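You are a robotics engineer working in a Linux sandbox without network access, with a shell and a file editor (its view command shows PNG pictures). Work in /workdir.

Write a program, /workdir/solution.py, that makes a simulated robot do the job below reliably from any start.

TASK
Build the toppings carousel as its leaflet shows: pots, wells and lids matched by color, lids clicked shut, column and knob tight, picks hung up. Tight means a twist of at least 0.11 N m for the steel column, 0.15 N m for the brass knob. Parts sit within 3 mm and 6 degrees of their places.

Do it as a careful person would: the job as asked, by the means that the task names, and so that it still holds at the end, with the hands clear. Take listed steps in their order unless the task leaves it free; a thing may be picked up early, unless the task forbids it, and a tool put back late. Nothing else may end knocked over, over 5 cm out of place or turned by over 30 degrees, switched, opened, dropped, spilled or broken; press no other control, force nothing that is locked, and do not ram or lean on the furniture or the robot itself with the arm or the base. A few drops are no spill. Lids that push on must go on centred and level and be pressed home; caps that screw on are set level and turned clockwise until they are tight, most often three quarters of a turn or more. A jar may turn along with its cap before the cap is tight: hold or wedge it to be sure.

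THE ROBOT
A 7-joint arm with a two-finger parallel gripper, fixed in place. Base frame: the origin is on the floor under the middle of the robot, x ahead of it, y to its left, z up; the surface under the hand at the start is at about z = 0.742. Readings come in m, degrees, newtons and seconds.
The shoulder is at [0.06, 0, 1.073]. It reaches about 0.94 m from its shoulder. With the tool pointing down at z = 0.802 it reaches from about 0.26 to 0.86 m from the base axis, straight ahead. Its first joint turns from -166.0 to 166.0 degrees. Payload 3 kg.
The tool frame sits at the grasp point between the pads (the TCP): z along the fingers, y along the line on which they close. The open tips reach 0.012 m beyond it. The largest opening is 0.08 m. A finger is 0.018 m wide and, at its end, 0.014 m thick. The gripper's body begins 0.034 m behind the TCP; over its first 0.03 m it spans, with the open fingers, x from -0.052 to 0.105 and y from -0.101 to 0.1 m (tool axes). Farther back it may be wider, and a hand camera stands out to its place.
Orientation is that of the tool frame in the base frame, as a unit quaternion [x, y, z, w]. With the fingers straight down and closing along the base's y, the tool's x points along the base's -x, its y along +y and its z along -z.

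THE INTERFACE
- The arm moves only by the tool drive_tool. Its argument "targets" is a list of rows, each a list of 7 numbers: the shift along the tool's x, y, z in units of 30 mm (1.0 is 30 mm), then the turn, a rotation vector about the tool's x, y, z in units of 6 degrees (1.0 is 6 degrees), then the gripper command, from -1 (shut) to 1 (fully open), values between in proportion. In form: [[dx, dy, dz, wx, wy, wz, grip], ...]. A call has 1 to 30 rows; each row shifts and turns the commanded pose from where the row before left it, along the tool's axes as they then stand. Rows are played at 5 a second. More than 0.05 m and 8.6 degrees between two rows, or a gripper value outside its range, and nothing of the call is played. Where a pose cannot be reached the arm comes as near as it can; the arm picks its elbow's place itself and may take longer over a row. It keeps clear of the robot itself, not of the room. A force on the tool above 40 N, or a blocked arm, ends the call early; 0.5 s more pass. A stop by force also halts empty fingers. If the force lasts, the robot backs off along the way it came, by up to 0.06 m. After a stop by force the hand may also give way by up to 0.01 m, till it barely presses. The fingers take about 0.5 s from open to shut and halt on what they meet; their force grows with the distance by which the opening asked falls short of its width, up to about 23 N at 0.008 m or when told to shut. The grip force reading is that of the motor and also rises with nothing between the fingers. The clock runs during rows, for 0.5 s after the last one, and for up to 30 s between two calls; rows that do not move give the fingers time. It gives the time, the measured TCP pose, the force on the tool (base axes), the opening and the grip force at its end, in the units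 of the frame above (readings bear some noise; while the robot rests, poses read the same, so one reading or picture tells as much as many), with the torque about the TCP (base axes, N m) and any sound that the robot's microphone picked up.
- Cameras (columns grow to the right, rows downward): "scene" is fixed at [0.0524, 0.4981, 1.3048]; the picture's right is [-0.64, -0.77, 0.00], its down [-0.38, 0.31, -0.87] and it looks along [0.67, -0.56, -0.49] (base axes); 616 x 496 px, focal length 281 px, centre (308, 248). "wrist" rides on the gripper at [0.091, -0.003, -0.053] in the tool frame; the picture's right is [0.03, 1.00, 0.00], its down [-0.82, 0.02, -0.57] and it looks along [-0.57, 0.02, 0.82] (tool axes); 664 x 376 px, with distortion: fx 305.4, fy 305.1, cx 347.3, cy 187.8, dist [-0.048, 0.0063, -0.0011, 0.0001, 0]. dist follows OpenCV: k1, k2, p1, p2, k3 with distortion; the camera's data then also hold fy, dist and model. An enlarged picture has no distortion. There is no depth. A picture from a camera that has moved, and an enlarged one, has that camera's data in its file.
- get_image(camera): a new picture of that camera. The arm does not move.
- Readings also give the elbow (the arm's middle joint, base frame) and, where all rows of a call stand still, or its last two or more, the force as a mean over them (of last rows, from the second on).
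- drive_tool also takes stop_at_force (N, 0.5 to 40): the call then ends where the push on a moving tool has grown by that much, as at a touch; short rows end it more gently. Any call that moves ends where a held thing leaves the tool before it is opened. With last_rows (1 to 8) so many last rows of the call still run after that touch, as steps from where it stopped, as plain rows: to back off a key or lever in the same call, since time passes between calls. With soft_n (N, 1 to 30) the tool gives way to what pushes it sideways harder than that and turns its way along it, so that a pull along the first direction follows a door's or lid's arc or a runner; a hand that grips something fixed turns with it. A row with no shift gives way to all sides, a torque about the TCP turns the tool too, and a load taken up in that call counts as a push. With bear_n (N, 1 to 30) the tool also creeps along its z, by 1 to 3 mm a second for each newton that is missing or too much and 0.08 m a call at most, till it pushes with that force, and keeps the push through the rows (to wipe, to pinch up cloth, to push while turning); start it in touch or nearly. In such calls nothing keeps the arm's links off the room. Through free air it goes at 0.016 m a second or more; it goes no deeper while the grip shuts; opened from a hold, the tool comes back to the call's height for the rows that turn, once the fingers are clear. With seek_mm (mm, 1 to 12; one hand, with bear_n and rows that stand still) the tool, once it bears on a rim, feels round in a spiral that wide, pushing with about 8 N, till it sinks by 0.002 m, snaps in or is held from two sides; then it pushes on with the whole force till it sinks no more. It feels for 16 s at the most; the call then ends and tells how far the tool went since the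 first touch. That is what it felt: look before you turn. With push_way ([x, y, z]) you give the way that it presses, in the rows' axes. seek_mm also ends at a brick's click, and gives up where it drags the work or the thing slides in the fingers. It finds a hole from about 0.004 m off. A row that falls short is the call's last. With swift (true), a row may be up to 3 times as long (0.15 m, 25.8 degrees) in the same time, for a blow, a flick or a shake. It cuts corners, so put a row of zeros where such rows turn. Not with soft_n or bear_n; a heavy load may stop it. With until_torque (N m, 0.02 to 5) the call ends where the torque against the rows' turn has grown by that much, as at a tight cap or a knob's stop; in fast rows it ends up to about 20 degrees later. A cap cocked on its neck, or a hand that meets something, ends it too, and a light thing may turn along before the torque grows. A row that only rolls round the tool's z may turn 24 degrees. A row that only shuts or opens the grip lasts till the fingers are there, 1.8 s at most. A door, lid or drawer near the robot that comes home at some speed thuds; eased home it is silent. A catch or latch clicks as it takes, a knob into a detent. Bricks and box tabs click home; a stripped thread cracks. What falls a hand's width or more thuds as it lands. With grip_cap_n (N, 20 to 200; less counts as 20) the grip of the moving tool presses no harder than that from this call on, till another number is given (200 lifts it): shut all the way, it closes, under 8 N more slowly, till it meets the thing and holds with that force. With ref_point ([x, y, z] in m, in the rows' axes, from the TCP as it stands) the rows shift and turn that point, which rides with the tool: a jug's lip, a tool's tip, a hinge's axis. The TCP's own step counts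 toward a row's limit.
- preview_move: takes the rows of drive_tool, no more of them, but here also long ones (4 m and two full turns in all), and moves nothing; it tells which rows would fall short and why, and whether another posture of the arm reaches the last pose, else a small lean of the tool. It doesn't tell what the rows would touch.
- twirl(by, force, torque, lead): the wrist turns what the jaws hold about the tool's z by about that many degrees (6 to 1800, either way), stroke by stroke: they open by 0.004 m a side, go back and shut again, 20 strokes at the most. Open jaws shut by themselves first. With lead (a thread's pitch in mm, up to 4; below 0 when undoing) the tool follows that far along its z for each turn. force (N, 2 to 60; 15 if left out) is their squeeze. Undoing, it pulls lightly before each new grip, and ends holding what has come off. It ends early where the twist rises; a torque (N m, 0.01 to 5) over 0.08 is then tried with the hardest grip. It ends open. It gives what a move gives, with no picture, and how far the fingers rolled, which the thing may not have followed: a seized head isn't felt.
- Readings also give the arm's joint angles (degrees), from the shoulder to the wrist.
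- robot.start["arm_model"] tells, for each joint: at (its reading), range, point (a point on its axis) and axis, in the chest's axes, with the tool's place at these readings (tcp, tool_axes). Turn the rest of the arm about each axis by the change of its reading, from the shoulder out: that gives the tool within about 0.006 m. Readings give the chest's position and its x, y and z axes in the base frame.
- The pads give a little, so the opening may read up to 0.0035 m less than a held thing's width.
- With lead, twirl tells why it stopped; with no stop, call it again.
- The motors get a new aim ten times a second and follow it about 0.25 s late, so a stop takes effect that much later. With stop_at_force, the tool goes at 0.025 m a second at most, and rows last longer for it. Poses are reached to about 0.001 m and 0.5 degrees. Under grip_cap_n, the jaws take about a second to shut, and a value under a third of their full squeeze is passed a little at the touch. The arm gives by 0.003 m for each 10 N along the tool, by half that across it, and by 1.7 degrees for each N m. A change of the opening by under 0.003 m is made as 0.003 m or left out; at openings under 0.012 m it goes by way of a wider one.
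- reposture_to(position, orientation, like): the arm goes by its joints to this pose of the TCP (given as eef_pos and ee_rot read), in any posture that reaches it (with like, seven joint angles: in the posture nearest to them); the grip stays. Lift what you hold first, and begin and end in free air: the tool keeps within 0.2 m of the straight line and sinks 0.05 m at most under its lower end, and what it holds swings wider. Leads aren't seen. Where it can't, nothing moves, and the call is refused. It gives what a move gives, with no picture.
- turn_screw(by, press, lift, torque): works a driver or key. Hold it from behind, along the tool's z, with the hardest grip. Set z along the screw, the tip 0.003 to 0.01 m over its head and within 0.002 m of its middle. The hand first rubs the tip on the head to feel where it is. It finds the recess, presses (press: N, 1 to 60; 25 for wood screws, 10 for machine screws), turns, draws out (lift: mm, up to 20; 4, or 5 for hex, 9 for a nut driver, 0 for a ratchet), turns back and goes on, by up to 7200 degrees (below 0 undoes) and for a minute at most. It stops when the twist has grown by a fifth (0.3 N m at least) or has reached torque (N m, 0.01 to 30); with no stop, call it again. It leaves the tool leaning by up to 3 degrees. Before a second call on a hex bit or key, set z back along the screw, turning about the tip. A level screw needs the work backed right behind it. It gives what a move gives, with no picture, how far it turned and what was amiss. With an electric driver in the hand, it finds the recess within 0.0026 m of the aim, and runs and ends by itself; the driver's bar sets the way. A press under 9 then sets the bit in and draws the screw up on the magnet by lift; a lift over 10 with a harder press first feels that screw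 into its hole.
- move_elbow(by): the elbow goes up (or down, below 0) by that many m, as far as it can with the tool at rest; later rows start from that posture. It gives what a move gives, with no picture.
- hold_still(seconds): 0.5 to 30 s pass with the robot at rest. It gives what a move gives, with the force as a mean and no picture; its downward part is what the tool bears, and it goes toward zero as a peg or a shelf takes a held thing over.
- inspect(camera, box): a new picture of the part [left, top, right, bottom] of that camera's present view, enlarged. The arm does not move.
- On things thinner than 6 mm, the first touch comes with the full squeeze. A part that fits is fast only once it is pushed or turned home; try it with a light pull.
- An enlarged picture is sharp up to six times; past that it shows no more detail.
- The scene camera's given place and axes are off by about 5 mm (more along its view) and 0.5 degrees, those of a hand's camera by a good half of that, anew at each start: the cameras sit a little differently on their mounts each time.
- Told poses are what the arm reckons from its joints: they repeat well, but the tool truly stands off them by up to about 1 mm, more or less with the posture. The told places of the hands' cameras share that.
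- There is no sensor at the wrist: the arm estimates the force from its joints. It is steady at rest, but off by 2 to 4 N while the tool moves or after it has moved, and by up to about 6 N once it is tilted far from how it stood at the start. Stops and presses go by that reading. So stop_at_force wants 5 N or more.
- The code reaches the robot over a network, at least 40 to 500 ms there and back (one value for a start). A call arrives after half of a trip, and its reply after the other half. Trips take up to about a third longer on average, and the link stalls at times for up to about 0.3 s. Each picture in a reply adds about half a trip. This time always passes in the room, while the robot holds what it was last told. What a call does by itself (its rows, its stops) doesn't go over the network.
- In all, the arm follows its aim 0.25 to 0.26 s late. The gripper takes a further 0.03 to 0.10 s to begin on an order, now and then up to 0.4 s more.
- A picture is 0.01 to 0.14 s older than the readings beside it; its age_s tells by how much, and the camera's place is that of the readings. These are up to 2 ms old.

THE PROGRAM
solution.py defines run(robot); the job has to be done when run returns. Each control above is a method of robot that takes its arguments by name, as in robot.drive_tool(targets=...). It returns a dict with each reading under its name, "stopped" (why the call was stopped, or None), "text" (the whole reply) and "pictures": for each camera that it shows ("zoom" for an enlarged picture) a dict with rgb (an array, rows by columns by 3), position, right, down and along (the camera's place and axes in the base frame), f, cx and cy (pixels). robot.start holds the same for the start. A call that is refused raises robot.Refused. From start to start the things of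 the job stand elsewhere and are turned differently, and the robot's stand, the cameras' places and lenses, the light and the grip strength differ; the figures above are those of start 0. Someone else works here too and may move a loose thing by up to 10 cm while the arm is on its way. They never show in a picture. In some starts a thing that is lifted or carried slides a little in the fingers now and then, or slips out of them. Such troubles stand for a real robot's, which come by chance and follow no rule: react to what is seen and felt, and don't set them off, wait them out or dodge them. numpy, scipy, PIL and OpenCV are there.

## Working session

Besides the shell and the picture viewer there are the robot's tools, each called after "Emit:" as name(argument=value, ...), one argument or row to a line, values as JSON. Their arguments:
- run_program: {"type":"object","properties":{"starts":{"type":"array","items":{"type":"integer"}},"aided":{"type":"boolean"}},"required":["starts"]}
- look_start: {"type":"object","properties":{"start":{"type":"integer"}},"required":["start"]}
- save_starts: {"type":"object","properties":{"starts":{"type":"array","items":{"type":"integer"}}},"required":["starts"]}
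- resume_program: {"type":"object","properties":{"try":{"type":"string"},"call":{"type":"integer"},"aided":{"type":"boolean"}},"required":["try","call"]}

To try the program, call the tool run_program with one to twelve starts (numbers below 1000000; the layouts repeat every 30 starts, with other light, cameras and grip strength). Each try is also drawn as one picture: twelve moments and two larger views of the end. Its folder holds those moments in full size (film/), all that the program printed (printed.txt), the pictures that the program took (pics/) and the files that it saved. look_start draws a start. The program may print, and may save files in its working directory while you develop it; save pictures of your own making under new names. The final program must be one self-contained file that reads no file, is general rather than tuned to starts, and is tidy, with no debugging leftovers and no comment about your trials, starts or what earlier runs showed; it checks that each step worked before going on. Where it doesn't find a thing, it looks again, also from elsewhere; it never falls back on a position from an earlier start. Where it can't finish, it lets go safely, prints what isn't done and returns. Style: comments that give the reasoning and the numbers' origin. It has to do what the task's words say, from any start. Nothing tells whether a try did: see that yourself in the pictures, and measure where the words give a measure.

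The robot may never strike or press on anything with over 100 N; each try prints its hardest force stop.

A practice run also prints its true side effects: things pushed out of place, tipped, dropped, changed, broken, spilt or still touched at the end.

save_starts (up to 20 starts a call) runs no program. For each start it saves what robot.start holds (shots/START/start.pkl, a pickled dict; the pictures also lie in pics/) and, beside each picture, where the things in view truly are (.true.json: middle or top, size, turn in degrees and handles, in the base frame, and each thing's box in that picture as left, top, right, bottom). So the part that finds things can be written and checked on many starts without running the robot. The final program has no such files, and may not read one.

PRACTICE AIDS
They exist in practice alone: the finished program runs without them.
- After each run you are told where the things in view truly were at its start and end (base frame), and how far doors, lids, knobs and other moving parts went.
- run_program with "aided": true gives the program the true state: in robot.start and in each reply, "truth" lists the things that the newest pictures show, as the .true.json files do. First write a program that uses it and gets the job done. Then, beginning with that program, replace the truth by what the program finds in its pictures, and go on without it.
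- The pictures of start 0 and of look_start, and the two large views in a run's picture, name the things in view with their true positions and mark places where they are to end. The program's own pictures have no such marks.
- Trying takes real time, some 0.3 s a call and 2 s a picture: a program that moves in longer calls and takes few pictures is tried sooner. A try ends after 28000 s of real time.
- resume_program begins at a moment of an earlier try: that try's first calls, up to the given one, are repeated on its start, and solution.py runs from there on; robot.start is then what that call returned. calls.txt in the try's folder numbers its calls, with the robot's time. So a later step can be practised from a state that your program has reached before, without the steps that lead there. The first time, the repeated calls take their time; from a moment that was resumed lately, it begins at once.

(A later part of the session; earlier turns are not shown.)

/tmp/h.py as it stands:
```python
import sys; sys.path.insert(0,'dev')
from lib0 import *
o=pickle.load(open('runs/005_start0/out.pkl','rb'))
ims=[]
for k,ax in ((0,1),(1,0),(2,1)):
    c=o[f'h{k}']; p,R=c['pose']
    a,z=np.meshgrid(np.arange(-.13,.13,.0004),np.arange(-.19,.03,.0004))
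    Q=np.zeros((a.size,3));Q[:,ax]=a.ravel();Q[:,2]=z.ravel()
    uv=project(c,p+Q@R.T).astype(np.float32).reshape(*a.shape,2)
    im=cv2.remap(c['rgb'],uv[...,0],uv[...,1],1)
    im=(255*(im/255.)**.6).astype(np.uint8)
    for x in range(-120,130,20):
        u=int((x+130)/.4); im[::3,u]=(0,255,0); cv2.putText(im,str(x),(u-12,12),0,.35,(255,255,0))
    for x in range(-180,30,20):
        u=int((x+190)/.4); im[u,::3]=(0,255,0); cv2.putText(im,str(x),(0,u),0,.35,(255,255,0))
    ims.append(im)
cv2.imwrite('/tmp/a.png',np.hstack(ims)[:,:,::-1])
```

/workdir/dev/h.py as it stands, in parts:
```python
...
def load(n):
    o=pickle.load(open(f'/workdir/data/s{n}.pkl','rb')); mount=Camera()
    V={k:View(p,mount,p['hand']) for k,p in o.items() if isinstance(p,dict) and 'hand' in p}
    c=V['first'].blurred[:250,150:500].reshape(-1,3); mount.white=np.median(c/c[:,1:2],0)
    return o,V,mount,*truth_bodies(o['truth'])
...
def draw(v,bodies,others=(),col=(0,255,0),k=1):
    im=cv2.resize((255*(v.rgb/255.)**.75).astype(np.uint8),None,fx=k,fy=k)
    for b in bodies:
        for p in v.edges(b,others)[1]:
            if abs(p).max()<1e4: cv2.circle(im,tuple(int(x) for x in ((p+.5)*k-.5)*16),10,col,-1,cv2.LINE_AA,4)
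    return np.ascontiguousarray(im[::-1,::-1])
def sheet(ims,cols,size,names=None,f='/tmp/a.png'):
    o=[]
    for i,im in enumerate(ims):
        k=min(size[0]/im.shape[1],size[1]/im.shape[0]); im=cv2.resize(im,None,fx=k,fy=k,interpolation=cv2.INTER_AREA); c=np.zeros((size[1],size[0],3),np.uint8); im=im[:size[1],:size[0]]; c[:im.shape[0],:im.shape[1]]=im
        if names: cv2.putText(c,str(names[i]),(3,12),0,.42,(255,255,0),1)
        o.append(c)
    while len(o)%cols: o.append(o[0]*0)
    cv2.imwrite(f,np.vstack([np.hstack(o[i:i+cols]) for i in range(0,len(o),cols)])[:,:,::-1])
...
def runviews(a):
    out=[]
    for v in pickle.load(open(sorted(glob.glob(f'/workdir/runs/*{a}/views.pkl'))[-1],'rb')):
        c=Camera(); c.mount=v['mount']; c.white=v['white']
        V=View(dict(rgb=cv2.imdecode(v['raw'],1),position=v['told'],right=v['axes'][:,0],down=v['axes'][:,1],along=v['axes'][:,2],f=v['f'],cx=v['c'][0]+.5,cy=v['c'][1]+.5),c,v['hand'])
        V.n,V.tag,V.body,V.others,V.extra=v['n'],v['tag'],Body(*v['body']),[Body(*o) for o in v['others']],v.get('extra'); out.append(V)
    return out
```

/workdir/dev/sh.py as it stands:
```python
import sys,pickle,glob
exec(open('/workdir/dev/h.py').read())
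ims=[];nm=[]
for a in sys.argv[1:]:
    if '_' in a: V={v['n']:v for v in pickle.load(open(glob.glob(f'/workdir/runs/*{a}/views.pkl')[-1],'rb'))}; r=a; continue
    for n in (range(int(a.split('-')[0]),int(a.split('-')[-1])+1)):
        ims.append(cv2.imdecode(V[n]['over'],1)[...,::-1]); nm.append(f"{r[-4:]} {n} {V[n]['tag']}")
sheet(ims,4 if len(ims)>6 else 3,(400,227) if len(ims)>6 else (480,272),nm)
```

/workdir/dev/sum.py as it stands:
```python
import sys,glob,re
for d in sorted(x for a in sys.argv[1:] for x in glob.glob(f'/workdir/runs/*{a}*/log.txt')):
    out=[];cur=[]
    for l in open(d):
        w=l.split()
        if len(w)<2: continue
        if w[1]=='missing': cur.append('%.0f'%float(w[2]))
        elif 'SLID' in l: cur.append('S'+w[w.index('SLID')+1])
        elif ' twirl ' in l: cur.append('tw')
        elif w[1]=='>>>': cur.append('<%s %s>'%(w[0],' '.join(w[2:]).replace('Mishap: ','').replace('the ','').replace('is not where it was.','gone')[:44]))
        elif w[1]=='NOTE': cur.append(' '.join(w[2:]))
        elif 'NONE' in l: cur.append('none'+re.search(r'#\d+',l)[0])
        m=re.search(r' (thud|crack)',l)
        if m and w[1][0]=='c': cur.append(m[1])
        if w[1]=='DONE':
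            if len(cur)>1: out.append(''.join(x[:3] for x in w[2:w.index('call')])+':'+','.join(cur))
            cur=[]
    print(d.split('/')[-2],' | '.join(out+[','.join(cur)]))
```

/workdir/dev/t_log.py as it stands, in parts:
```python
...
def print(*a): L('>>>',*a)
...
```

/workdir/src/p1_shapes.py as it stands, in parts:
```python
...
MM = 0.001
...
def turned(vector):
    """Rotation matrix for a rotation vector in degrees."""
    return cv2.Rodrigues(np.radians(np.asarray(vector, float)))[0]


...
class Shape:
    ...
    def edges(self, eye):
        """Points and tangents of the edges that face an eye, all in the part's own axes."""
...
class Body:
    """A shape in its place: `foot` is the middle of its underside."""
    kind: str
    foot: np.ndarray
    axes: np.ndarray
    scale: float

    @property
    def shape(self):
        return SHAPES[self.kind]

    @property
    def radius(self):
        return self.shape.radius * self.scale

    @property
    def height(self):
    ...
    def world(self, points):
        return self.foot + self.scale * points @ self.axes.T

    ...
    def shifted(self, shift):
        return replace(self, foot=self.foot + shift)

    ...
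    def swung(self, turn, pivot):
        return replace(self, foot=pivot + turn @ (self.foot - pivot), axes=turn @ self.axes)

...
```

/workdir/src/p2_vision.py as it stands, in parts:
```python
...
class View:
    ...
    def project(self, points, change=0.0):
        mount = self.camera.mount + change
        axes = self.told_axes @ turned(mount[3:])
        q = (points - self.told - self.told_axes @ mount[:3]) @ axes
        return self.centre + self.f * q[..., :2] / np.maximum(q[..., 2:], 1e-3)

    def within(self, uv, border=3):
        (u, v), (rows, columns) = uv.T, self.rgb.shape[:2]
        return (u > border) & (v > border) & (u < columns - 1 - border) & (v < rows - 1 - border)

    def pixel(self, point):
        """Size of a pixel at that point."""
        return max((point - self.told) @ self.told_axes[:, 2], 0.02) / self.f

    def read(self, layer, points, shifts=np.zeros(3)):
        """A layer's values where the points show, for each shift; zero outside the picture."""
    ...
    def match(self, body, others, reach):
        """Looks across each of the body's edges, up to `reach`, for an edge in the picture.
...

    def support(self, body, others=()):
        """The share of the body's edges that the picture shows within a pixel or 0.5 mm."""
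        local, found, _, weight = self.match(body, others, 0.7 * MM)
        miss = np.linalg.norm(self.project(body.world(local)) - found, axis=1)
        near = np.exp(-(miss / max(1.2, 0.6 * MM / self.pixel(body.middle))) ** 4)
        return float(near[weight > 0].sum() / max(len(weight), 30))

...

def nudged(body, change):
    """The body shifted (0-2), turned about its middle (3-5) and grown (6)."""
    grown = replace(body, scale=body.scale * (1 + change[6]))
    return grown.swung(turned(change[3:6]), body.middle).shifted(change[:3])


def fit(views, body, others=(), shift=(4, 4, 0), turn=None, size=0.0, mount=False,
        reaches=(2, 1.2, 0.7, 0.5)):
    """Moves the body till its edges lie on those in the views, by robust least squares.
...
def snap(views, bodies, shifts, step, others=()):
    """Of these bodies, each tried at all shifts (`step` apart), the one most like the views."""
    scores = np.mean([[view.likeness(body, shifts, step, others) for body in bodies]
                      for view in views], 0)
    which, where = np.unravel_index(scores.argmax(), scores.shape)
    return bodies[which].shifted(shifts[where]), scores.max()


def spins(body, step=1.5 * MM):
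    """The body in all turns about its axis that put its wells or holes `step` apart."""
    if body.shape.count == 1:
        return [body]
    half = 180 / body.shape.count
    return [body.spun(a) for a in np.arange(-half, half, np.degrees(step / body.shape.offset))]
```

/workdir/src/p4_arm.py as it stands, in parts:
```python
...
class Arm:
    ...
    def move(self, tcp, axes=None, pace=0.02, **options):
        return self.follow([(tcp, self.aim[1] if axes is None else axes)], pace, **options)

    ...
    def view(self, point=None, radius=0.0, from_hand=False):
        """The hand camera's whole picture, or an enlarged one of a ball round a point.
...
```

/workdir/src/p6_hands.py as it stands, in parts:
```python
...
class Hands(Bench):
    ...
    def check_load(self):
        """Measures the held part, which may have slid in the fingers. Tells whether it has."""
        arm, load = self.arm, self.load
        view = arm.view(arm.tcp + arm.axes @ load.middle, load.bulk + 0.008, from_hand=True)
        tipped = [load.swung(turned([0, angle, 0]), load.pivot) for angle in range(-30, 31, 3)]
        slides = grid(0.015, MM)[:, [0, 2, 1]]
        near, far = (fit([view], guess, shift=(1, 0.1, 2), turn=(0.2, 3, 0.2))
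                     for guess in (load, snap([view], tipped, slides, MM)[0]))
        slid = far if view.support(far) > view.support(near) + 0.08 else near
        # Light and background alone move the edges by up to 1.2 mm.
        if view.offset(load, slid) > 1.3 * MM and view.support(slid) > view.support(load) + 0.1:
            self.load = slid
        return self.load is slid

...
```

Emit:
run_program(
  starts=[63,69,81],
  aided=true,
)

```text
start 63: the program ran to its end; ended at 1507 s after 815 calls; force stops 1, the hardest at 58 N; side effects: none; picture: runs/016_start63/film.png
truly, at the start (base frame, m): carousel base middle [0.574, 0.023, 0.769], turned -19.0 degrees; brass ring middle [0.667, -0.282, 0.739], turned -153.0 degrees; bamboo turntable middle [0.797, 0.379, 0.75], turned -105.0 degrees; pick hanger middle [0.448, 0.077, 0.741], turned -170.0 degrees; red topping pot middle [0.745, 0.207, 0.759], turned 26.0 degrees; blue topping pot middle [0.54, 0.123, 0.759], turned 77.0 degrees; green topping pot middle [0.533, 0.367, 0.759], turned -162.0 degrees; yellow topping pot middle [0.567, 0.289, 0.759], turned 175.0 degrees; purple topping pot middle [0.621, 0.171, 0.759], turned 65.0 degrees; fruit pick middle [0.799, -0.232, 0.783], turned 170.0 degrees; fruit pick middle [0.796, -0.279, 0.783], turned -10.0 degrees; fruit pick middle [0.793, -0.325, 0.783], turned 99.0 degrees; steel column middle [0.702, -0.013, 0.79], turned 91.0 degrees; brass knob middle [0.679, 0.047, 0.745], turned 170.0 degrees; red pot lid middle [0.448, -0.198, 0.74], turned -104.0 degrees; blue pot lid middle [0.559, -0.346, 0.74], turned 81.0 degrees
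truly, at the end (base frame, m): bamboo turntable middle [0.574, 0.022, 0.778], turned -116.0 degrees; pick hanger middle [0.575, 0.023, 0.891], turned -178.0 degrees; red topping pot middle [0.519, 0.049, 0.794], turned -9.0 degrees; blue topping pot middle [0.531, -0.021, 0.794], turned 142.0 degrees; green topping pot middle [0.602, -0.031, 0.794], turned -134.0 degrees; yellow topping pot middle [0.635, 0.033, 0.794], turned 3.0 degrees; purple topping pot middle [0.583, 0.084, 0.794], turned -95.0 degrees; fruit pick middle [0.596, 0.012, 0.881], turned -108.0 degrees; fruit pick middle [0.574, 0.045, 0.881], turned -10.0 degrees; fruit pick middle [0.555, 0.011, 0.881], turned -130.0 degrees; steel column middle [0.574, 0.023, 0.853], turned 37.0 degrees; brass knob middle [0.574, 0.023, 0.912], turned 98.0 degrees; red pot lid middle [0.519, 0.049, 0.818], turned -5.0 degrees; blue pot lid middle [0.531, -0.021, 0.818], turned 80.0 degrees; green pot lid middle [0.602, -0.031, 0.818], turned -109.0 degrees; yellow pot lid middle [0.635, 0.033, 0.818], turned 44.0 degrees
1506 >>> The carousel is built.

start 69: the program ran to its end; ended at 2214 s after 1253 calls; force stops 0; side effects: none; picture: runs/016_start69/film.png
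truly, at the start (base frame, m): carousel base middle [0.543, 0.082, 0.771], turned -79.0 degrees; brass ring middle [0.736, -0.033, 0.744], turned 35.0 degrees; bamboo turntable middle [0.816, 0.274, 0.753], turned -19.0 degrees; pick hanger middle [0.565, -0.021, 0.746], turned -110.0 degrees; red topping pot middle [0.704, 0.345, 0.762], turned 55.0 degrees; blue topping pot middle [0.505, 0.231, 0.762], turned 96.0 degrees; green topping pot middle [0.555, 0.302, 0.762], turned -29.0 degrees; yellow topping pot middle [0.616, 0.437, 0.762], turned -180.0 degrees; purple topping pot middle [0.628, 0.253, 0.762], turned 160.0 degrees; fruit pick middle [0.818, -0.154, 0.784], turned 175.0 degrees; fruit pick middle [0.819, -0.196, 0.784], turned 73.0 degrees; fruit pick middle [0.82, -0.238, 0.784], turned -23.0 degrees; steel column middle [0.856, 0.119, 0.79], turned 67.0 degrees; brass knob middle [0.653, 0.076, 0.75], turned -87.0 degrees; red pot lid middle [0.645, -0.361, 0.744], turned 19.0 degrees; blue pot lid middle [0.588, -0.125, 0.744], turned -72.0 degrees
truly, at the end (base frame, m): bamboo turntable middle [0.543, 0.078, 0.779], turned -56.0 degrees; pick hanger middle [0.542, 0.08, 0.882], turned -111.0 degrees; red topping pot middle [0.497, 0.048, 0.793], turned 95.0 degrees; blue topping pot middle [0.558, 0.025, 0.793], turned 102.0 degrees; green topping pot middle [0.599, 0.078, 0.793], turned -173.0 degrees; yellow topping pot middle [0.561, 0.132, 0.793], turned -151.0 degrees; purple topping pot middle [0.498, 0.113, 0.793], turned -36.0 degrees; fruit pick middle [0.524, 0.087, 0.873], turned -125.0 degrees; fruit pick middle [0.556, 0.092, 0.873], turned 48.0 degrees; fruit pick middle [0.545, 0.059, 0.873], turned -91.0 degrees; steel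 column middle [0.542, 0.079, 0.847], turned -176.0 degrees; brass knob middle [0.542, 0.079, 0.9], turned -66.0 degrees; red pot lid middle [0.497, 0.048, 0.815], turned 152.0 degrees; blue pot lid middle [0.558, 0.025, 0.815], turned -91.0 degrees; green pot lid middle [0.599, 0.078, 0.815], turned -43.0 degrees; yellow pot lid middle [0.561, 0.132, 0.815], turned -73.0 degrees
2214 >>> The carousel is built.

start 81: the program ran to its end; ended at 1690 s after 993 calls; force stops 0; side effects: none; picture: runs/016_start81/film.png
truly, at the start (base frame, m): carousel base middle [0.604, 0.23, 0.782], turned -148.0 degrees; brass ring middle [0.651, 0.061, 0.752], turned 30.0 degrees; bamboo turntable middle [0.809, 0.487, 0.762], turned 173.0 degrees; pick hanger middle [0.637, -0.152, 0.754], turned 97.0 degrees; red topping pot middle [0.659, 0.509, 0.771], turned 2.0 degrees; blue topping pot middle [0.674, 0.42, 0.771], turned 82.0 degrees; green topping pot middle [0.477, 0.548, 0.771], turned -72.0 degrees; yellow topping pot middle [0.516, 0.621, 0.771], turned 102.0 degrees; purple topping pot middle [0.434, 0.421, 0.771], turned 111.0 degrees; fruit pick middle [0.74, -0.064, 0.795], turned 9.0 degrees; fruit pick middle [0.754, -0.109, 0.795], turned 113.0 degrees; steel column middle [0.782, 0.255, 0.803], turned 113.0 degrees; brass knob middle [0.7, 0.247, 0.758], turned 1.0 degrees; red pot lid middle [0.466, 0.131, 0.752], turned 16.0 degrees; blue pot lid middle [0.549, 0.109, 0.752], turned 82.0 degrees; green pot lid middle [0.747, 0.074, 0.752], turned -95.0 degrees
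truly, at the end (base frame, m): bamboo turntable middle [0.603, 0.232, 0.791], turned 121.0 degrees; pick hanger middle [0.604, 0.23, 0.904], turned 135.0 degrees; red topping pot middle [0.657, 0.261, 0.806], turned 118.0 degrees; blue topping pot middle [0.589, 0.291, 0.806], turned -143.0 degrees; green topping pot middle [0.543, 0.236, 0.806], turned -52.0 degrees; yellow topping pot middle [0.579, 0.174, 0.806], turned 147.0 degrees; purple topping pot middle [0.65, 0.19, 0.806], turned 119.0 degrees; fruit pick middle [0.621, 0.247, 0.894], turned 21.0 degrees; fruit pick middle [0.581, 0.236, 0.894], turned -4.0 degrees; fruit pick middle [0.61, 0.208, 0.894], turned -143.0 degrees; steel column middle [0.604, 0.231, 0.865], turned 150.0 degrees; brass knob middle [0.604, 0.231, 0.924], turned 72.0 degrees; red pot lid middle [0.657, 0.261, 0.831], turned -39.0 degrees; blue pot lid middle [0.589, 0.291, 0.831], turned 121.0 degrees; green pot lid middle [0.543, 0.236, 0.831], turned -88.0 degrees; yellow pot lid middle [0.579, 0.174, 0.831], turned 133.0 degrees
1690 >>> The carousel is built.
```

```bash
cd /workdir && python3 dev/sum.py 016_
```

```text
016_start63 rin:43,10 | tur:put-pot0,put-lid0,put-hanger0,put-knob0,L12,0 | col:5,caught,tw,tw,T0.17 | yelpot:<613 stopped in row 1: force on tool passed its l>,put-pot0,0 | grelid:none#117,<833 green lid gone>,1 | kno:11,6,caught,tw,tw,T0.22 | thipic:L12,<1403 it slipped out of fingers.>,L12,<1440 arm fell short.>,L12,-0 | <1506 The carousel is built.>
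016_start69 rin:<114 it slipped out of fingers.>,45,44,44,S1.6,12 | tur:put-hanger0,put-knob0,L12,1 | col:L12,put-column0,<297 it slipped out of fingers.>,5,caught,tw,tw,T0.07,T0.11,T0.11,T0.13,T0.04,T0.12,tw,T0.12,T0.06,T0.12,T0.14 | blupot:S2.3,-2,S2.5,<724 blue pot met no seat.>,put-pot0,S3.4,2 | grepot:S2.2,0 | yelpot:S1.7,0 | kno:11,11,11,12,12,12,11,11,11,12,8,caught,tw,tw,tw,tw,tw,tw,<1727 knob does not get tight.>,tw,T0.14,T0.15,T0.06,T0.21 | secpic:L12,S16.1,52,S12.6,49,50,50,S3.6,52,52,52,52,52,52,52,52,52,52,52,<1990 second pick does not go in.>,52,52,52,52,52,52,52,52,52,52,52,52,52,52,52,<2116 second pick does not go in.>,S10.1,0 | <2214 The carousel is built.>
016_start81 tur:put-lid0,put-knob0,L-40,<188 row 1 steps farther than a row can; nothing >,L-40,S1.7,-1 | col:4,caught,tw,tw,T0.27 | redpot:S1.8,0 | blupot:S1.8,1 | grepot:S1.8,1 | yelpot:S1.6,1 | redlid:0,<632 red lid met no seat.>,put-lid0,-0,<681 red lid met no seat.>,put-lid0,-0,<732 red lid met no seat.>,put-lid0,-0,<784 red lid met no seat.>,put-lid0,-0,<828 red lid met no seat.>,put-lid0,-0,<875 red lid met no seat.>,put-lid0,S1.3,0 | blulid:-0,<976 blue lid met no seat.>,put-lid0,0 | kno:6,caught,tw,tw,T0.19 | secpic:-1,<1540 second pick met no seat.>,-1,<1568 second pick met no seat.>,-1,<1600 second pick met no seat.>,-1 | <1690 The carousel is built.>
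```

```bash
cd /workdir && cat > dev/lg.sh <<'EOF'
# lg.sh run t0 t1
awk -v a=$2 -v b=$3 '$1>=a && $1<=b' /workdir/runs/*$1/log.txt | sed 's/  */ /g; s/\[ /[/g' | cut -c1-${4:-150}
EOF
bash dev/lg.sh 016_start63 590 625; echo; bash dev/lg.sh 016_start63 1392 1465; echo; bash dev/lg.sh 016_start69 105 170; echo;  bash dev/lg.sh 016_start69 290 330
```

```text
 595 sight yellow pot #73 sup 0.93 moved [0.6 0.1] d172 err[0.1 -0. -0.3] tilt 0/0.0 yaw 175.0
 598 sight yellow pot #74 sup 0.87 moved [0.2 -0.2] d140 err[-0.1 0.2 -0.3] tilt 0/0.0 yaw 175.0
 603 take yellow pot #75 sup 0.85 [0.8 -0.3 33.4] ax -0.3 sc 0.991
 603 way 0.0 (192, 0)
 603 way 0.0 (192, 0)
 609 sight turntable #76 sup 0.94 moved [0.4 0.1] d205 err[-1. -1.2 -0.1] tilt 0/0.0 yaw -116.0
 609 load yellow pot #77 sup 0.63 [0.8 -0.3 33.4] ax -0.3 err[-0.8 -0.5 -0. ] tilt 0/0.3 yaw -179.0
 612 c327 [632.1 33.1 836.4] w45.0 F [-12.9 -1.9 25.4] 
 613 c328 [633.4 33.4 833.2] w45.0 F [1.1 -0.2 -2.6] stopped in row 1: the force on the tool passed its limit at 58 N (the 
 613 >>> Mishap: stopped in row 1: the force on the tool passed its limit at 58 N (the readings are from after the stop); the commanded pose is now th
 617 load yellow pot #78 sup 0.78 [0.8 -0.3 33.4] ax -0.3 err[-1. 0.2 -1.1] tilt 1/0.7 yaw -179.0
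 617 NOTE put-pot0
 621 load yellow pot #79 sup 0.79 [0.8 -0.3 33.4] ax -0.3 err[-1.4 -0.5 0.1] tilt 0/0.2 yaw 169.0

1392 sight third pick #189 sup 0.95 moved [-1. -0.3] d175 err[0.4 -0.5 -0.7] tilt 0/0.0 yaw 99.0
1397 sight third pick #190 sup 0.98 moved [-0.1 0. ] d145 err[0.4 -0.6 -0.7] tilt 0/0.0 yaw 99.0
1403 c764 12 [792.2 -325.2 854.4] w0.0 F [-0.4 -0.4 -1.6] stopped in row 9: the held thing left the tool; the commanded pose is 
1403 >>> Mishap: it slipped out of the fingers.
1413 sight turntable #191 sup 0.85 moved [-0.1 0.2] d258 err[-0.6 0.5 -0.1] tilt 0/0.0 yaw -116.0
1435 SURVEY third pick [793.4 -325.6 782.3] tilt 0 true ([0.794, -0.326, 0.783], 0) #192 #193 #194 #195
1435 NOTE L12
1440 >>> Mishap: the arm fell short.
1448 sight turntable #196 sup 0.85 moved [-0.1 0. ] d260 err[-0.6 0.5 -0.1] tilt 0/0.0 yaw -116.0
1448 NOTE L12
1455 sight third pick #197 sup 0.98 moved [-0.1 -0.3] d175 err[0.1 -0.7 -0.7] tilt 0/0.0 yaw 93.0
1459 sight third pick #198 sup 0.98 moved [0. 0.2] d144 err[-0. -0.7 -0.7] tilt 0/0.0 yaw 93.0

 105 sight ring #1 sup 0.95 moved [-1. -0.1] d149 err[-1.8 0.7 -0.1] tilt 0/0.0 yaw 35.0
 106 sight ring #2 sup 0.91 moved [-0.8 0. ] d121 err[-2.5 0.6 -0.1] tilt 0/0.0 yaw 35.0
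 111 take ring #3 sup 0.87 [-0.1 0.3 13.4] ax 0.1 sc 0.986
 111 way 7.4 (354, 11)
 111 way 7.4 (354, 11)
 114 c49 [665.8 19.8 810.8] w0.0 F [0.7 -0.5 1.8] stopped in row 8: the held thing left the tool; the commanded pose is 
 114 >>> Mishap: it slipped out of the fingers.
 121 sight base #4 sup 0.85 moved [-0.2 -0.1] d257 err[-0.8 0.9 -0.1] tilt 0/0.0 yaw -79.0
 141 SURVEY ring [688.9 8.9 743.9] tilt 0 true ([0.69, 0.008, 0.744], 0) #5 #6 #7 #8
 146 sight ring #9 sup 0.94 moved [1.2 -1.2] d150 err[-0.2 0.2 -0.1] tilt 0/0.0 yaw 15.0
 150 sight ring #10 sup 0.92 moved [0.2 -0.1] d121 err[-0.4 0.3 -0.1] tilt 0/0.0 yaw 15.0
 155 take ring #11 sup 0.89 [1.2 -0.1 13.5] ax 0.2 sc 0.994
 155 way 7.5 (150, 11)
 155 way 7.5 (150, 11)
 159 sight base #12 sup 0.84 moved [0.2 0.1] d167 err[1.1 -0.4 -0.1] tilt 0/0.0 yaw -79.0
 159 load ring #13 sup 0.80 [1.2 -0.1 13.5] ax 0.2 err[-1.9 0.1 -0.1] tilt 0/0.4 yaw 9.0
 161 load ring #14 sup 0.87 [1.2 -0.1 13.5] ax 0.2 err[-1.6 0.3 0.6] tilt 0/0.1 yaw 9.0
 162 load ring #15 sup 0.83 [1.2 -0.1 13.5] ax 0.2 err[-1.8 0.1 0.1] tilt 0/0.1 yaw 8.0
 166 c81 8 [541.6 83.5 808.5] w36.4 F [1.7 0.2 2.4] touch 
 167 c82 8 [541.5 83.5 808.4] w36.0 F [1.7 -0.4 0.8] touch 
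 167 missing 44.9 off [-0.3 -0.3]
 167 load ring #16 sup 0.77 [1.2 -0.1 13.5] ax 0.2 err[-2. 0.1 0.5] tilt 0/0.1 yaw 9.0

 295 take column #39 sup 0.64 [15.9 0.2 72.1] ax -12.1 sc 0.989
 295 NOTE put-column0
 297 c182 [779.6 120. 832.4] w0.0 F [1.6 -0.5 0.1] stopped in row 7: the held thing left the tool; the commanded pose is 
 297 >>> Mishap: it slipped out of the fingers.
 306 sight turntable #40 sup 0.90 moved [-0.3 0. ] d250 err[-0.8 1.4 -0. ] tilt 0/0.0 yaw -48.0
 326 SURVEY column [811.5 117.9 789.9] tilt 0 true ([0.812, 0.118, 0.79], 0) #41 #42 #43 #44
```

```bash
cd /workdir && grep -h " way " runs/016_*/log.txt | awk '{print $3}' | uniq | tr '\n' ' '; echo; python3 dev/sh.py 016_start63 76 77 016_start69 2 12 14 16
```

```text
3.1 11.8 14.0 3.2 3.1 1.9 0.0 0.7 0.3 5.1 5.5 6.0 5.1 9.9 11.2 5.2 4.6 2.5 7.4 7.5 11.0 14.0 4.8 5.2 4.9 5.7 5.0 0.3 4.8 5.3 5.0 5.3 5.4 8.8 9.8 3.1 3.8 3.7 3.4 10.5 14.0 2.3 2.6 3.3 3.8 0.1 6.1 5.1 6.2 5.7 5.4 5.6 5.8 5.9 5.4 5.5 5.3 5.7 8.8 10.8 4.5 4.6 4.7 4.5 
```

View /tmp/a.png

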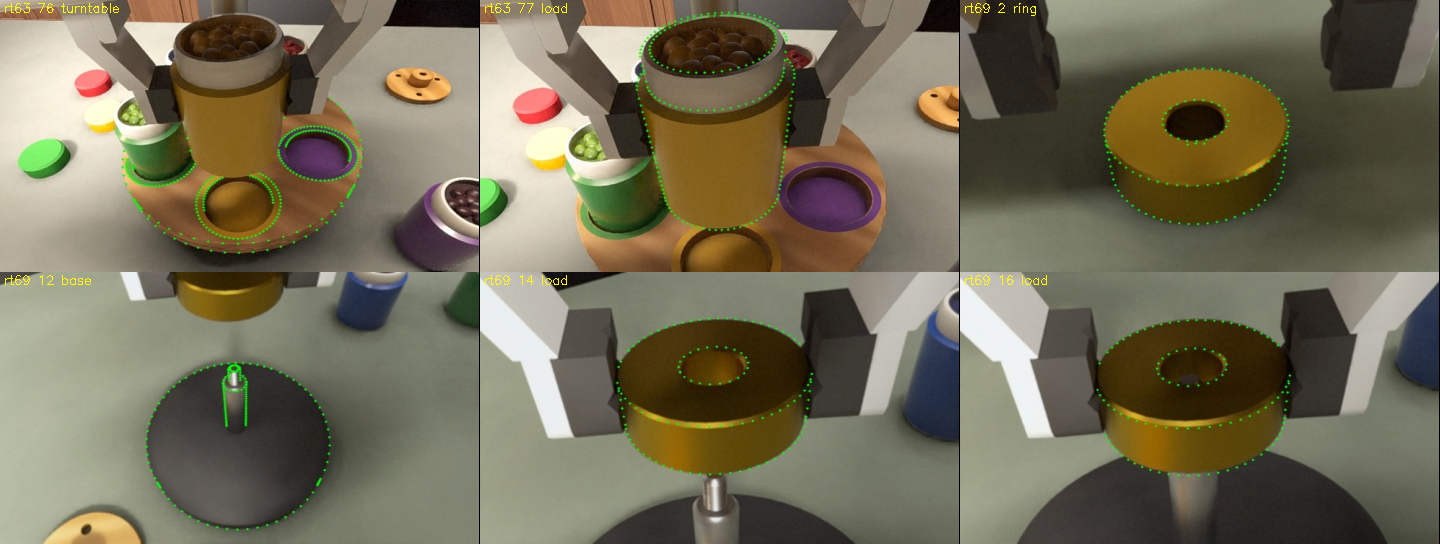

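```bash
cd /workdir && bash dev/lg.sh 016_start69 1225 1830 | grep -v "touch\| load " | cut -c1-120; echo; bash dev/lg.sh 016_start69 1880 1925 130| grep -v touch; echo; bash dev/lg.sh 016_start81 180 189; bash dev/lg.sh 016_start81 622 632
```

```text
1226 sight knob #167 sup 0.85 moved [0.8 1.4] d153 err[-0.7 -0. -0.5] tilt 0/0.0 yaw -106.0
1229 sight knob #168 sup 0.85 moved [0.6 -0.1] d124 err[-1.3 0.1 -0.5] tilt 0/0.0 yaw -106.0
1234 take knob #169 sup 0.94 [0.4 0.2 13.8] ax -0.0 sc 0.983
1234 way 9.8 (192, 7)
1234 way 9.8 (192, 7)
1239 sight hanger #170 sup 0.93 moved [0.4 -0.3] d154 err[-0.1 -0.1 -1. ] tilt 0/0.0 yaw -106.0
1248 missing 11.2 off [-0.6 0.1]
1253 missing 11.4 off [-1.1 0.2]
1259 missing 11.4 off [1. -0.2]
1264 missing 11.5 off [-0.7 0.7]
1272 missing 11.5 off [0.2 -0.6]
1279 missing 11.5 off [0.3 1. ]
1287 missing 11.3 off [-0.7 -0.8]
1292 missing 11.4 off [1.7 -0.1]
1297 missing 11.3 off [1.2 1.3]
1304 missing 11.5 off [-0.2 1.8]
1312 missing 8.2 off [-2.1 0.7]
1318 NOTE caught
1324 sight knob #184 sup 0.88 moved [1.4 1.5] d154 err[-0.6 0.4 0.2] tilt 0/0.2 yaw 170.0
1326 sight knob #185 sup 0.76 moved [-0. -0.3] d125 err[-0.7 0.6 0.2] tilt 0/0.2 yaw 170.0
1390 c866 twirl [541.3 81.8 906.8] w32.9 F [0.1 1.2 -0.2] 1080.0
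1459 c867 twirl [541.5 81.7 904.3] w32.5 F [-0.1 -1.9 0.3] 1080.0
1524 c868 twirl [541.3 79.7 904. ] w33.3 F [2.1 0.1 1. ] 970.0
1593 c869 twirl [540.5 81.8 904.9] w32.9 F [-0.1 -0.4 0. ] 900.0
1664 c870 twirl [541.4 79.9 903.1] w32.9 F [-1.1 0.1 2.6] 900.0
1727 c871 twirl [541.2 81.8 903.4] w32.9 F [-0.8 -0.8 0.9] 720.0
1727 >>> Mishap: the knob does not get tight.
1736 sight turntable #186 sup 0.76 moved [-0.2 -1.3] d250 err[-1. 1. -0.] tilt 0/0.0 yaw -54.0
1741 sight knob #187 sup 0.83 moved [-1.2 -0.8] d153 err[-0.7 0.7 1. ] tilt 0/0.2 yaw -54.0
1743 sight knob #188 sup 0.84 moved [-0.2 -0.9] d124 err[-1.6 0.9 1. ] tilt 0/0.2 yaw -54.0
1758 c882 twirl [540.6 79.5 902.6] w34.3 F [0.5 0. 1.2] the twist at the wrist rose to the torque asked for 2.0
1772 NOTE T0.14
1784 NOTE T0.15
1797 NOTE T0.06
1810 NOTE T0.21
1813 sight turntable #189 sup 0.82 moved [0.4 -1.4] d360 err[0.8 1.4 -0. ] tilt 0/0.0 yaw -56.0
1813 sight knob #190 sup 0.94 moved [-0. 0.7] d257 err[0.3 -0.2 -0.4] tilt 0/0.0 yaw -67.0
1813 DONE knob call 930 j [13 -14 -10 137 -3 57 -51]
1820 sight first pick #191 sup 0.98 moved [-1. -0.5] d179 err[-0.2 0.2 -1.1] tilt 0/0.0 yaw 73.0
1825 sight first pick #192 sup 0.92 moved [-0.2 0. ] d145 err[-0.3 0.4 -1.1] tilt 0/0.0 yaw 73.0

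1885 sight hanger #203 sup 0.92 moved [-0.6 0.5] d160 err[0.4 0. -1. ] tilt 0/0.0 yaw -111.0
1885 load second pick #204 SLID 16.1 sup 0.67 [-2. 0.1 63.8] ax 6.9 err[3.6 0.2 2.2] tilt 0/18.5 yaw -108.0
1890 load second pick #205 sup 0.52 [-2. 0.1 63.8] ax 6.9 err[0.9 0.6 1.8] tilt 14/0.2 yaw -107.0
1893 load second pick #206 sup 0.65 [-2. 0.1 63.8] ax 6.9 err[0.7 0.8 2.4] tilt 13/0.1 yaw -108.0
1897 missing 52.2 off [-0.9 -0. ]
1897 load second pick #207 SLID 12.6 sup 0.74 [-14.5 0.1 64.9] ax 17.3 err[5.6 0.7 -1.8] tilt 14/10.2 yaw -108.0
1905 missing 49.4 off [-0.7 -0.3]
1905 load second pick #208 sup 0.54 [-14.5 0.1 64.9] ax 17.3 err[1.5 1. -0.1] tilt 15/0.2 yaw -109.0
1912 missing 49.5 off [0.5 -0.8]
1912 load second pick #209 sup 0.64 [-14.5 0.1 64.9] ax 17.3 err[0.7 0.9 0. ] tilt 15/0.5 yaw -109.0
1917 missing 49.5 off [-0.4 0.8]
1917 load second pick #210 SLID 3.6 sup 0.70 [-16.7 -0.1 62.1] ax 19.6 err[2.3 0.5 2. ] tilt 14/2.4 yaw -109.0
1924 missing 51.6 off [0.6 -1.3]
1924 load second pick #211 sup 0.70 [-16.7 -0.1 62.1] ax 19.6 err[1.4 0.5 2. ] tilt 16/0.1 yaw -109.0

 182 NOTE L-40
 188 >>> Mishap: row 1 steps farther than a row can; nothing moved.
 626 load red lid #88 sup 0.85 [1. -0. 13.9] ax -0.3 err[-0.6 0.6 0.7] tilt 0/0.3 yaw 10.0
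 628 load red lid #89 sup 0.79 [1. -0. 13.9] ax -0.3 err[-1.3 0.7 0.5] tilt 0/0.1 yaw 10.0
 631 c351 8 [659.7 260.2 839.2] w45.5 F [0. -0.8 1.9] touch 
 632 missing 0.2 off [-0.2 -0.5]
 632 >>> Mishap: the red lid met no seat.
```

```bash
cd /workdir && grep -h "blue pot" runs/016_start69/log.txt | sed 's/  */ /g' | cut -c1-130 | head -9; python3 dev/sh.py 016_start69 170 173 202 204 205 207
```

```text
 697 sight blue pot #65 sup 0.92 moved [-1.1 -1.8] d162 err[-1.1 0.1 -0.4] tilt 0/0.0 yaw 96.0
 699 sight blue pot #66 sup 0.90 moved [-0.4 -0.1] d133 err[-1.1 0.5 -0.4] tilt 0/0.0 yaw 96.0
 704 take blue pot #67 sup 0.91 [ 1. 0.2 31.1] ax -0.2 sc 0.995
 713 load blue pot #69 SLID 2.3 sup 0.90 [-0.6 0.3 32.1] ax 1.5 err[-0.4 -0.5 -0.7] tilt 0/1.8 yaw -40.0
 718 load blue pot #70 sup 0.87 [-0.6 0.3 32.1] ax 1.5 err[-0.7 -0.5 -1.2] tilt 2/0.1 yaw -40.0
 719 load blue pot #71 sup 0.86 [-0.6 0.3 32.1] ax 1.5 err[-1. 0.3 -0.9] tilt 2/0.0 yaw -40.0
 724 load blue pot #72 SLID 2.5 sup 0.71 [-2.3 0.4 31. ] ax 3.7 err[ 0.7 -0.2 0.2] tilt 2/2.3 yaw -40.0
 724 >>> Mishap: the blue pot met no seat.
 728 load blue pot #73 sup 0.64 [-2.3 0.4 31. ] ax 3.7 err[ 0.3 0.4 -0.2] tilt 2/2.1 yaw -40.0
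```

View /tmp/a.png

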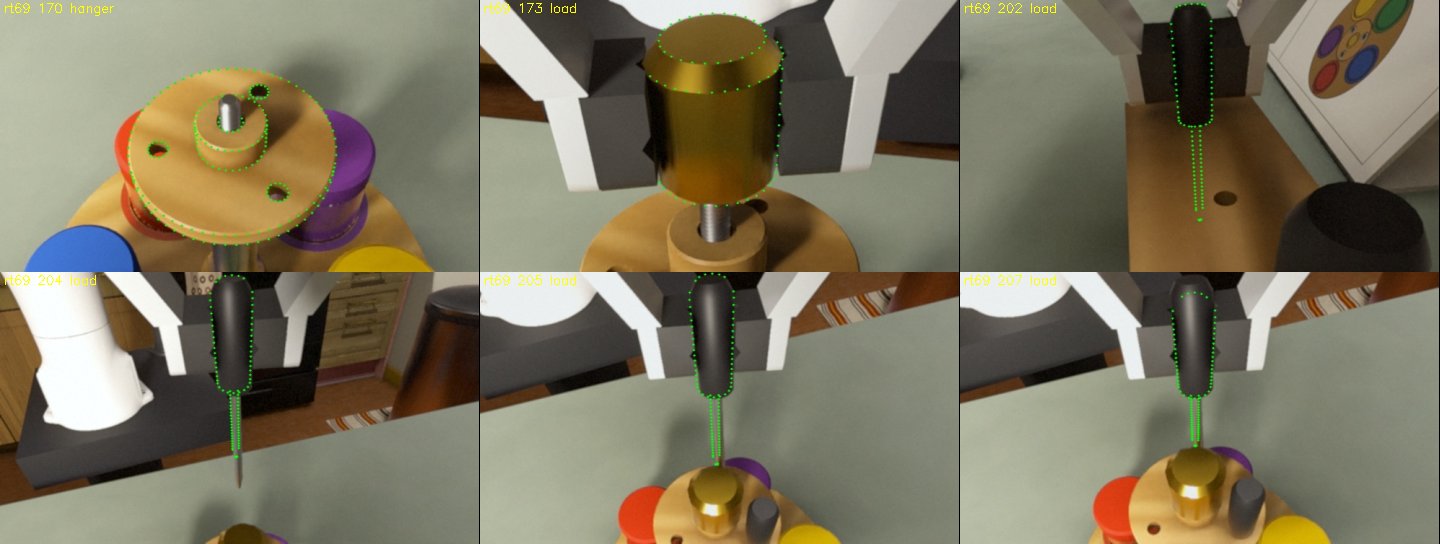

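```bash
cd /workdir && cat > dev/err.py <<'EOF'
import sys,glob,re,numpy as np,collections
np.set_printoptions(precision=1,suppress=True,sign=' ')
rows=[]
for d in sorted(x for a in sys.argv[1:] for x in glob.glob(f'/workdir/runs/*{a}*/log.txt')):
    for l in open(d):
        m=re.search(r'(sight|load) (?:\w+ )?(\w+) #.*err\[(.*?)\]',l)
        if m and 'NONE' not in l:
            e=np.array(m[3].split(),float); dd=re.search(r' d(\d+) ',l)
            if abs(e).max()<4: rows.append((d.split('/')[-2][-4:],m[2],'load' if m[1]=='load' else 'near' if int(dd[1])<148 else 'mid' if int(dd[1])<225 else 'far',e))
for k in (0,1):
    for key in sorted({r[k] for r in rows}):
        print('%-9s'%key,*['%s %s'%(c,np.mean(E,0)) for c in('load','near','mid','far') for E in[[r[3] for r in rows if r[k]==key and r[2]==c and (k or r[1]!='turntable')]] if E])
EOF
python3 dev/err.py 016_; grep -h "cal " runs/016_*/log.txt
```

```text
rt63      load [-1.  -0.1 -0.5] near [-1.  -0.2 -0.1] mid [-0.6 -0.1 -0.3] far [-0.6 -0.  -0.3]
rt69      load [-0.7  0.3  0.6] near [-1.2  0.4 -0.3] mid [-0.7  0.2 -0.3] far [-0.1  0.  -0.1]
rt81      load [-0.  -0.3  0.6] near [ 0.  -0.5  1. ] mid [-0.2 -0.5  0.9] far [-0.4 -0.5  0.8]
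base      mid [ 0.1 -0.2  0. ] far [-0.1 -0.1  0.1]
column    load [-1.  -0.3 -0.5] near [-2.2 -0.3 -0.1] mid [-0.7 -0.3 -0.2] far [-0.3 -0.3 -0.9]
hanger    load [-1.1  0.  -0.1] near [-1.1 -0.3  0.3] mid [-0.3 -0.  -0.3] far [-0.2 -0.6 -0.5]
knob      load [-1.3  0.1  0.1] near [-0.7 -0.   0.4] mid [-0.4 -0.1  0.4] far [-0.4 -0.4 -0.3]
lid       load [-0.6 -0.2  0.5] near [-0.1 -0.4  0.9] mid [-1.   0.3  0.1] far [-0.8 -0.3  0.7]
pick      load [ 0.5  0.2  0.7] near [ 0.1 -0.2 -0.3] mid [ 0.1 -0.3 -0.4] far [ 0.4 -0.1 -0.3]
pot       load [-0.9  0.1  0.1] near [-1.1  0.   0.1] mid [-0.7 -0.1  0.5] far [-0.8  0.   0.6]
ring      load [-1.2 -0.1  0.2] near [-1.  -0.1  0.3] mid [-0.9  0.2  0. ] far [-0.4 -0.4  0.2]
turntable load [-1.   1.  -0.6] near [-0.5  1.2 -0.2] mid [-0.2 -0.1  0. ] far [-0.  -0.3  0.1]
  47 cal [-0.3 -4.1 -5.3  0.   0.   0.4] table 0.7331 scale 1.024 err[ 0.4  0.2 -0.1] tilt 0/0.0 yaw -19.0
  46 cal [-0.9 -3.6  2.9 -0.2 -0.3  0.2] table 0.7383 scale 0.929 err[ 0.6 -1.  -0.1] tilt 0/0.0 yaw -79.0
  49 cal [-0.2 -0.5  3.1 -0.2  0.  -0.2] table 0.7465 scale 1.027 err[-0.4  0.5  0.4] tilt 0/0.0 yaw -148.0
```

```bash
cd /workdir && cat > /tmp/t2.py <<'EOF'
exec(open('/workdir/dev/h.py').read())
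import collections
print(np.mean([v[0] for v in pickle.load(open('/workdir/data/cal.pkl','rb')).values()],0)*[1e3,1e3,1e3,1,1,1],np.std([v[0] for v in pickle.load(open('/workdir/data/cal.pkl','rb')).values()],0)*[1e3,1e3,1e3,1,1,1])
for r in ('016_start63','016_start69','016_start81'):
    R=collections.defaultdict(list)
    for v in runviews(r):
        if v.tag in('load','sv') or v.body.kind in('pick','handle'): continue
        d=np.linalg.norm(v.eye-v.body.middle)
        if v.support(v.body,v.others)<.7: continue
        b=fit([v],v.body,v.others,size=.05,reaches=(1.2,.7,.5))
        R[v.body.kind,'n' if d<.148 else 'm' if d<.225 else 'f'].append((b.scale/v.body.scale-1)*100)
    print(r,' '.join('%s-%s %.1f'%(*k,np.mean(R[k])) for k in sorted(R)))
EOF
python3 /tmp/t2.py
```

```text
[ 0.23 -0.9   1.19  0.02 -0.02  0.06] [1.52 2.43 3.4  0.2  0.16 0.22]
016_start63 base-f -0.2 base-m -0.2 column-f -0.2 column-m -0.7 hanger-f 0.1 hanger-m -0.1 hanger-n -0.7 knob-f -1.0 knob-m -1.6 knob-n -1.7 lid-f -0.3 lid-m -0.5 lid-n -1.0 pot-f -0.3 pot-m -0.4 pot-n -0.5 ring-f -0.1 ring-m -0.2 ring-n -0.6 turntable-f 0.1 turntable-m 0.0 turntable-n -0.4
016_start69 base-f -0.0 base-m 0.0 column-f 0.4 column-m -0.9 hanger-f 0.4 hanger-m 0.3 hanger-n -0.3 knob-f -0.7 knob-m -1.7 knob-n -2.0 lid-f 0.1 lid-m -0.4 lid-n -1.0 pot-f 0.1 pot-m -0.2 pot-n -0.4 ring-f 0.5 ring-m -0.1 ring-n -0.5 turntable-f 0.3 turntable-m 0.1 turntable-n -0.1
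016_start81 base-f -0.1 base-m 0.2 column-f -0.3 column-m -0.6 hanger-f -0.1 hanger-m -0.1 hanger-n -0.4 knob-f -1.2 knob-m -1.1 knob-n -1.1 lid-f -0.4 lid-n -0.5 pot-f -0.4 pot-m -0.5 pot-n -0.3 ring-f -0.2 ring-n -0.3 turntable-f -0.0 turntable-m 0.2 turntable-n 0.3
```

```bash
cd /workdir && cat > dev/ed.py <<'EOF'
import glob
def _f(k): return glob.glob(f'/workdir/src/p{k}*.py')[0] if isinstance(k,int) else k
def sub(k,a,b):
    f=_f(k); s=open(f).read(); assert s.count(a)==1,(f,s.count(a),a); open(f,'w').write(s.replace(a,b))
def cut(k,a,b,new):
    f=_f(k); s=open(f).read(); i=s.index(a); j=s.index(b,i+1) if b else len(s); open(f,'w').write(s[:i]+new+s[j:])
EOF
python3 - <<'EOF'
exec(open('/workdir/dev/ed.py').read())
cut(2,'    def support(self','def nudged(','''    def support(self, body, others=(), crosswise=False):
        """The share of the body's edges that the picture shows within a pixel or 0.6 mm.
        With `crosswise`, only edges that run across the picture count."""
        local, found, normals, weight = self.match(body, others, 0.7 * MM)
        miss = np.linalg.norm(self.project(body.world(local)) - found, axis=1)
        near = np.exp(-(miss / max(1.2, 0.6 * MM / self.pixel(body.middle))) ** 4) * (weight > 0)
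        if crosswise:
            near = near[abs(normals[:, 1]) > 0.6]
        return float(near.sum() / max(len(near), 10 if crosswise else 30))

    def offset(self, body, moved):
        """How far, at most, the edges of the moved body show beside the body's."""
        local, uv, normals = self.edges(body)
        across = ((self.project(moved.world(local)) - uv) * normals).sum(1)[self.within(uv)]
        return abs(across).max(initial=0) * self.pixel(body.middle)


''')
sub(2,'''def spins(body''','''def slid(view, load):
    """A held body as the view shows it: unmoved, slid along its axis, or swung between the pads.

    Only crosswise edges tell, as the camera sits in the plane in which it can move. Light and
    background alone shift them by up to 1.5 mm, so the simpler story wins unless it clearly fails.
    """
    swings = [load.swung(turned([0, angle, 0]), load.pivot) for angle in range(-30, 31, 3)]
    along = np.outer(np.arange(-15, 15.5, 0.5) * MM, load.axis)
    for bodies, turn in (([load], 0.2), (swings, 3)):
        guess = fit([view], snap([view], bodies, along, MM)[0], shift=(0.5, 0.2, 1),
                    turn=(0.3, turn, 0.3))
        gain = view.support(guess, crosswise=True) - view.support(load, crosswise=True)
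        if gain > 0.25 and view.offset(load, guess) > 1.5 * MM:
            load = guess
    return load


def spins(body''')
cut(6,'        tipped = [load.swung','    @property\n    def slant','''        self.load = slid(view, load)
        return self.load is not load

''')
EOF
cat > dev/t_slid.py <<'EOF'
exec(open('/workdir/dev/h.py').read())
import re,collections
R=collections.defaultdict(list); rng=np.random.default_rng(0)
for r in sys.argv[1:]:
    log=open(sorted(glob.glob(f'/workdir/runs/*{r}/log.txt'))[-1]).read().split('\n'); takes=set(); clean=set()
    for l in log:
        if ' take ' in l: takes.add(int(re.search(r'#(\d+)',l)[1])); ok=True
        elif ' missing ' in l or '>>>' in l: ok=False
        elif ' load ' in l and ok: clean.add(int(re.search(r'#(\d+)',l)[1]))
    for v in runviews(r):
        if v.n in takes: load=v.body
        if v.n not in clean: continue
        for tag,dz,a in (('same',0,0),('z3',3,0),('z8',8,0),('t8',0,rng.choice([-8,8])),('t15z4',4,rng.choice([-15,15]))):
            if tag!='same' and load.kind in('pot','lid') and v.n%4: continue
            p=load.shifted(load.axis*dz*MM); p=p.swung(turned([0,a,0]),p.pivot)
            e=np.linalg.norm(slid(v,p).foot-load.foot)*1e3; R[load.kind,tag].append(e)
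            if tag=='same' and e>.01: print('false',r,v.n,load.kind,'%.1f'%e)
for k in sorted({k[0] for k in R}): print('%-9s'%k,*['%s %d/%d (%.1f)'%(t,(np.array(R[k,t])<2).sum(),len(R[k,t]),np.median(R[k,t])) for t in('same','z3','z8','t8','t15z4')])
EOF
time python3 dev/t_slid.py 016_start63 016_start69 016_start81
```

```text
false 016_start69 90 pot 2.3
false 016_start69 108 pot 0.9
false 016_start69 205 pick 19.7
column    same 9/9 (0.0) z3 9/9 (0.3) z8 9/9 (0.3) t8 7/9 (0.5) t15z4 9/9 (0.8)
hanger    same 11/11 (0.0) z3 11/11 (0.3) z8 11/11 (0.3) t8 10/11 (0.4) t15z4 11/11 (0.5)
knob      same 12/12 (0.0) z3 12/12 (0.4) z8 12/12 (0.4) t8 10/12 (0.5) t15z4 9/12 (1.1)
lid       same 68/68 (0.0) z3 15/15 (0.4) z8 15/15 (0.4) t8 15/15 (0.4) t15z4 14/15 (0.6)
pick      same 26/27 (0.0) z3 23/27 (0.4) z8 23/27 (0.4) t8 8/27 (9.3) t15z4 9/27 (9.5)
pot       same 49/50 (0.0) z3 11/13 (0.7) z8 13/13 (0.6) t8 9/13 (1.3) t15z4 9/13 (1.5)
ring      same 9/9 (0.0) z3 9/9 (0.3) z8 9/9 (0.3) t8 9/9 (0.3) t15z4 9/9 (0.8)
turntable same 9/9 (0.0) z3 6/9 (0.2) z8 6/9 (0.2) t8 6/9 (0.2) t15z4 7/9 (0.2)
real	0m42.867s
user	1m22.207s
sys	0m1.399s
```

```bash
cd /workdir && cat > /tmp/t3.py <<'EOF'
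exec(open('/workdir/dev/h.py').read())
ims=[];nm=[]
for r,pairs in (('016_start69',[(202,204),(202,205)]),('016_start63',None),('016_start81',None)):
    V={v.n:v for v in runviews(r)}
    if not pairs:
        n=min(k for k,v in V.items() if v.tag=='load' and v.body.kind=='pick'); pairs=[(n,n+2),(n,n+4)]
    for a,b in pairs:
        im=draw(V[b],[V[a].body],k=2); h,w=im.shape[:2]; ims.append(im[:,w//2-h//5:w//2+h//5]); nm.append('%d %.2f %s'%(b,V[b].support(V[a].body,crosswise=True),V[b].rgb.shape[:2]))
sheet(ims,6,(230,560),nm)
EOF
python3 /tmp/t3.py
```

```text
(no output)
```

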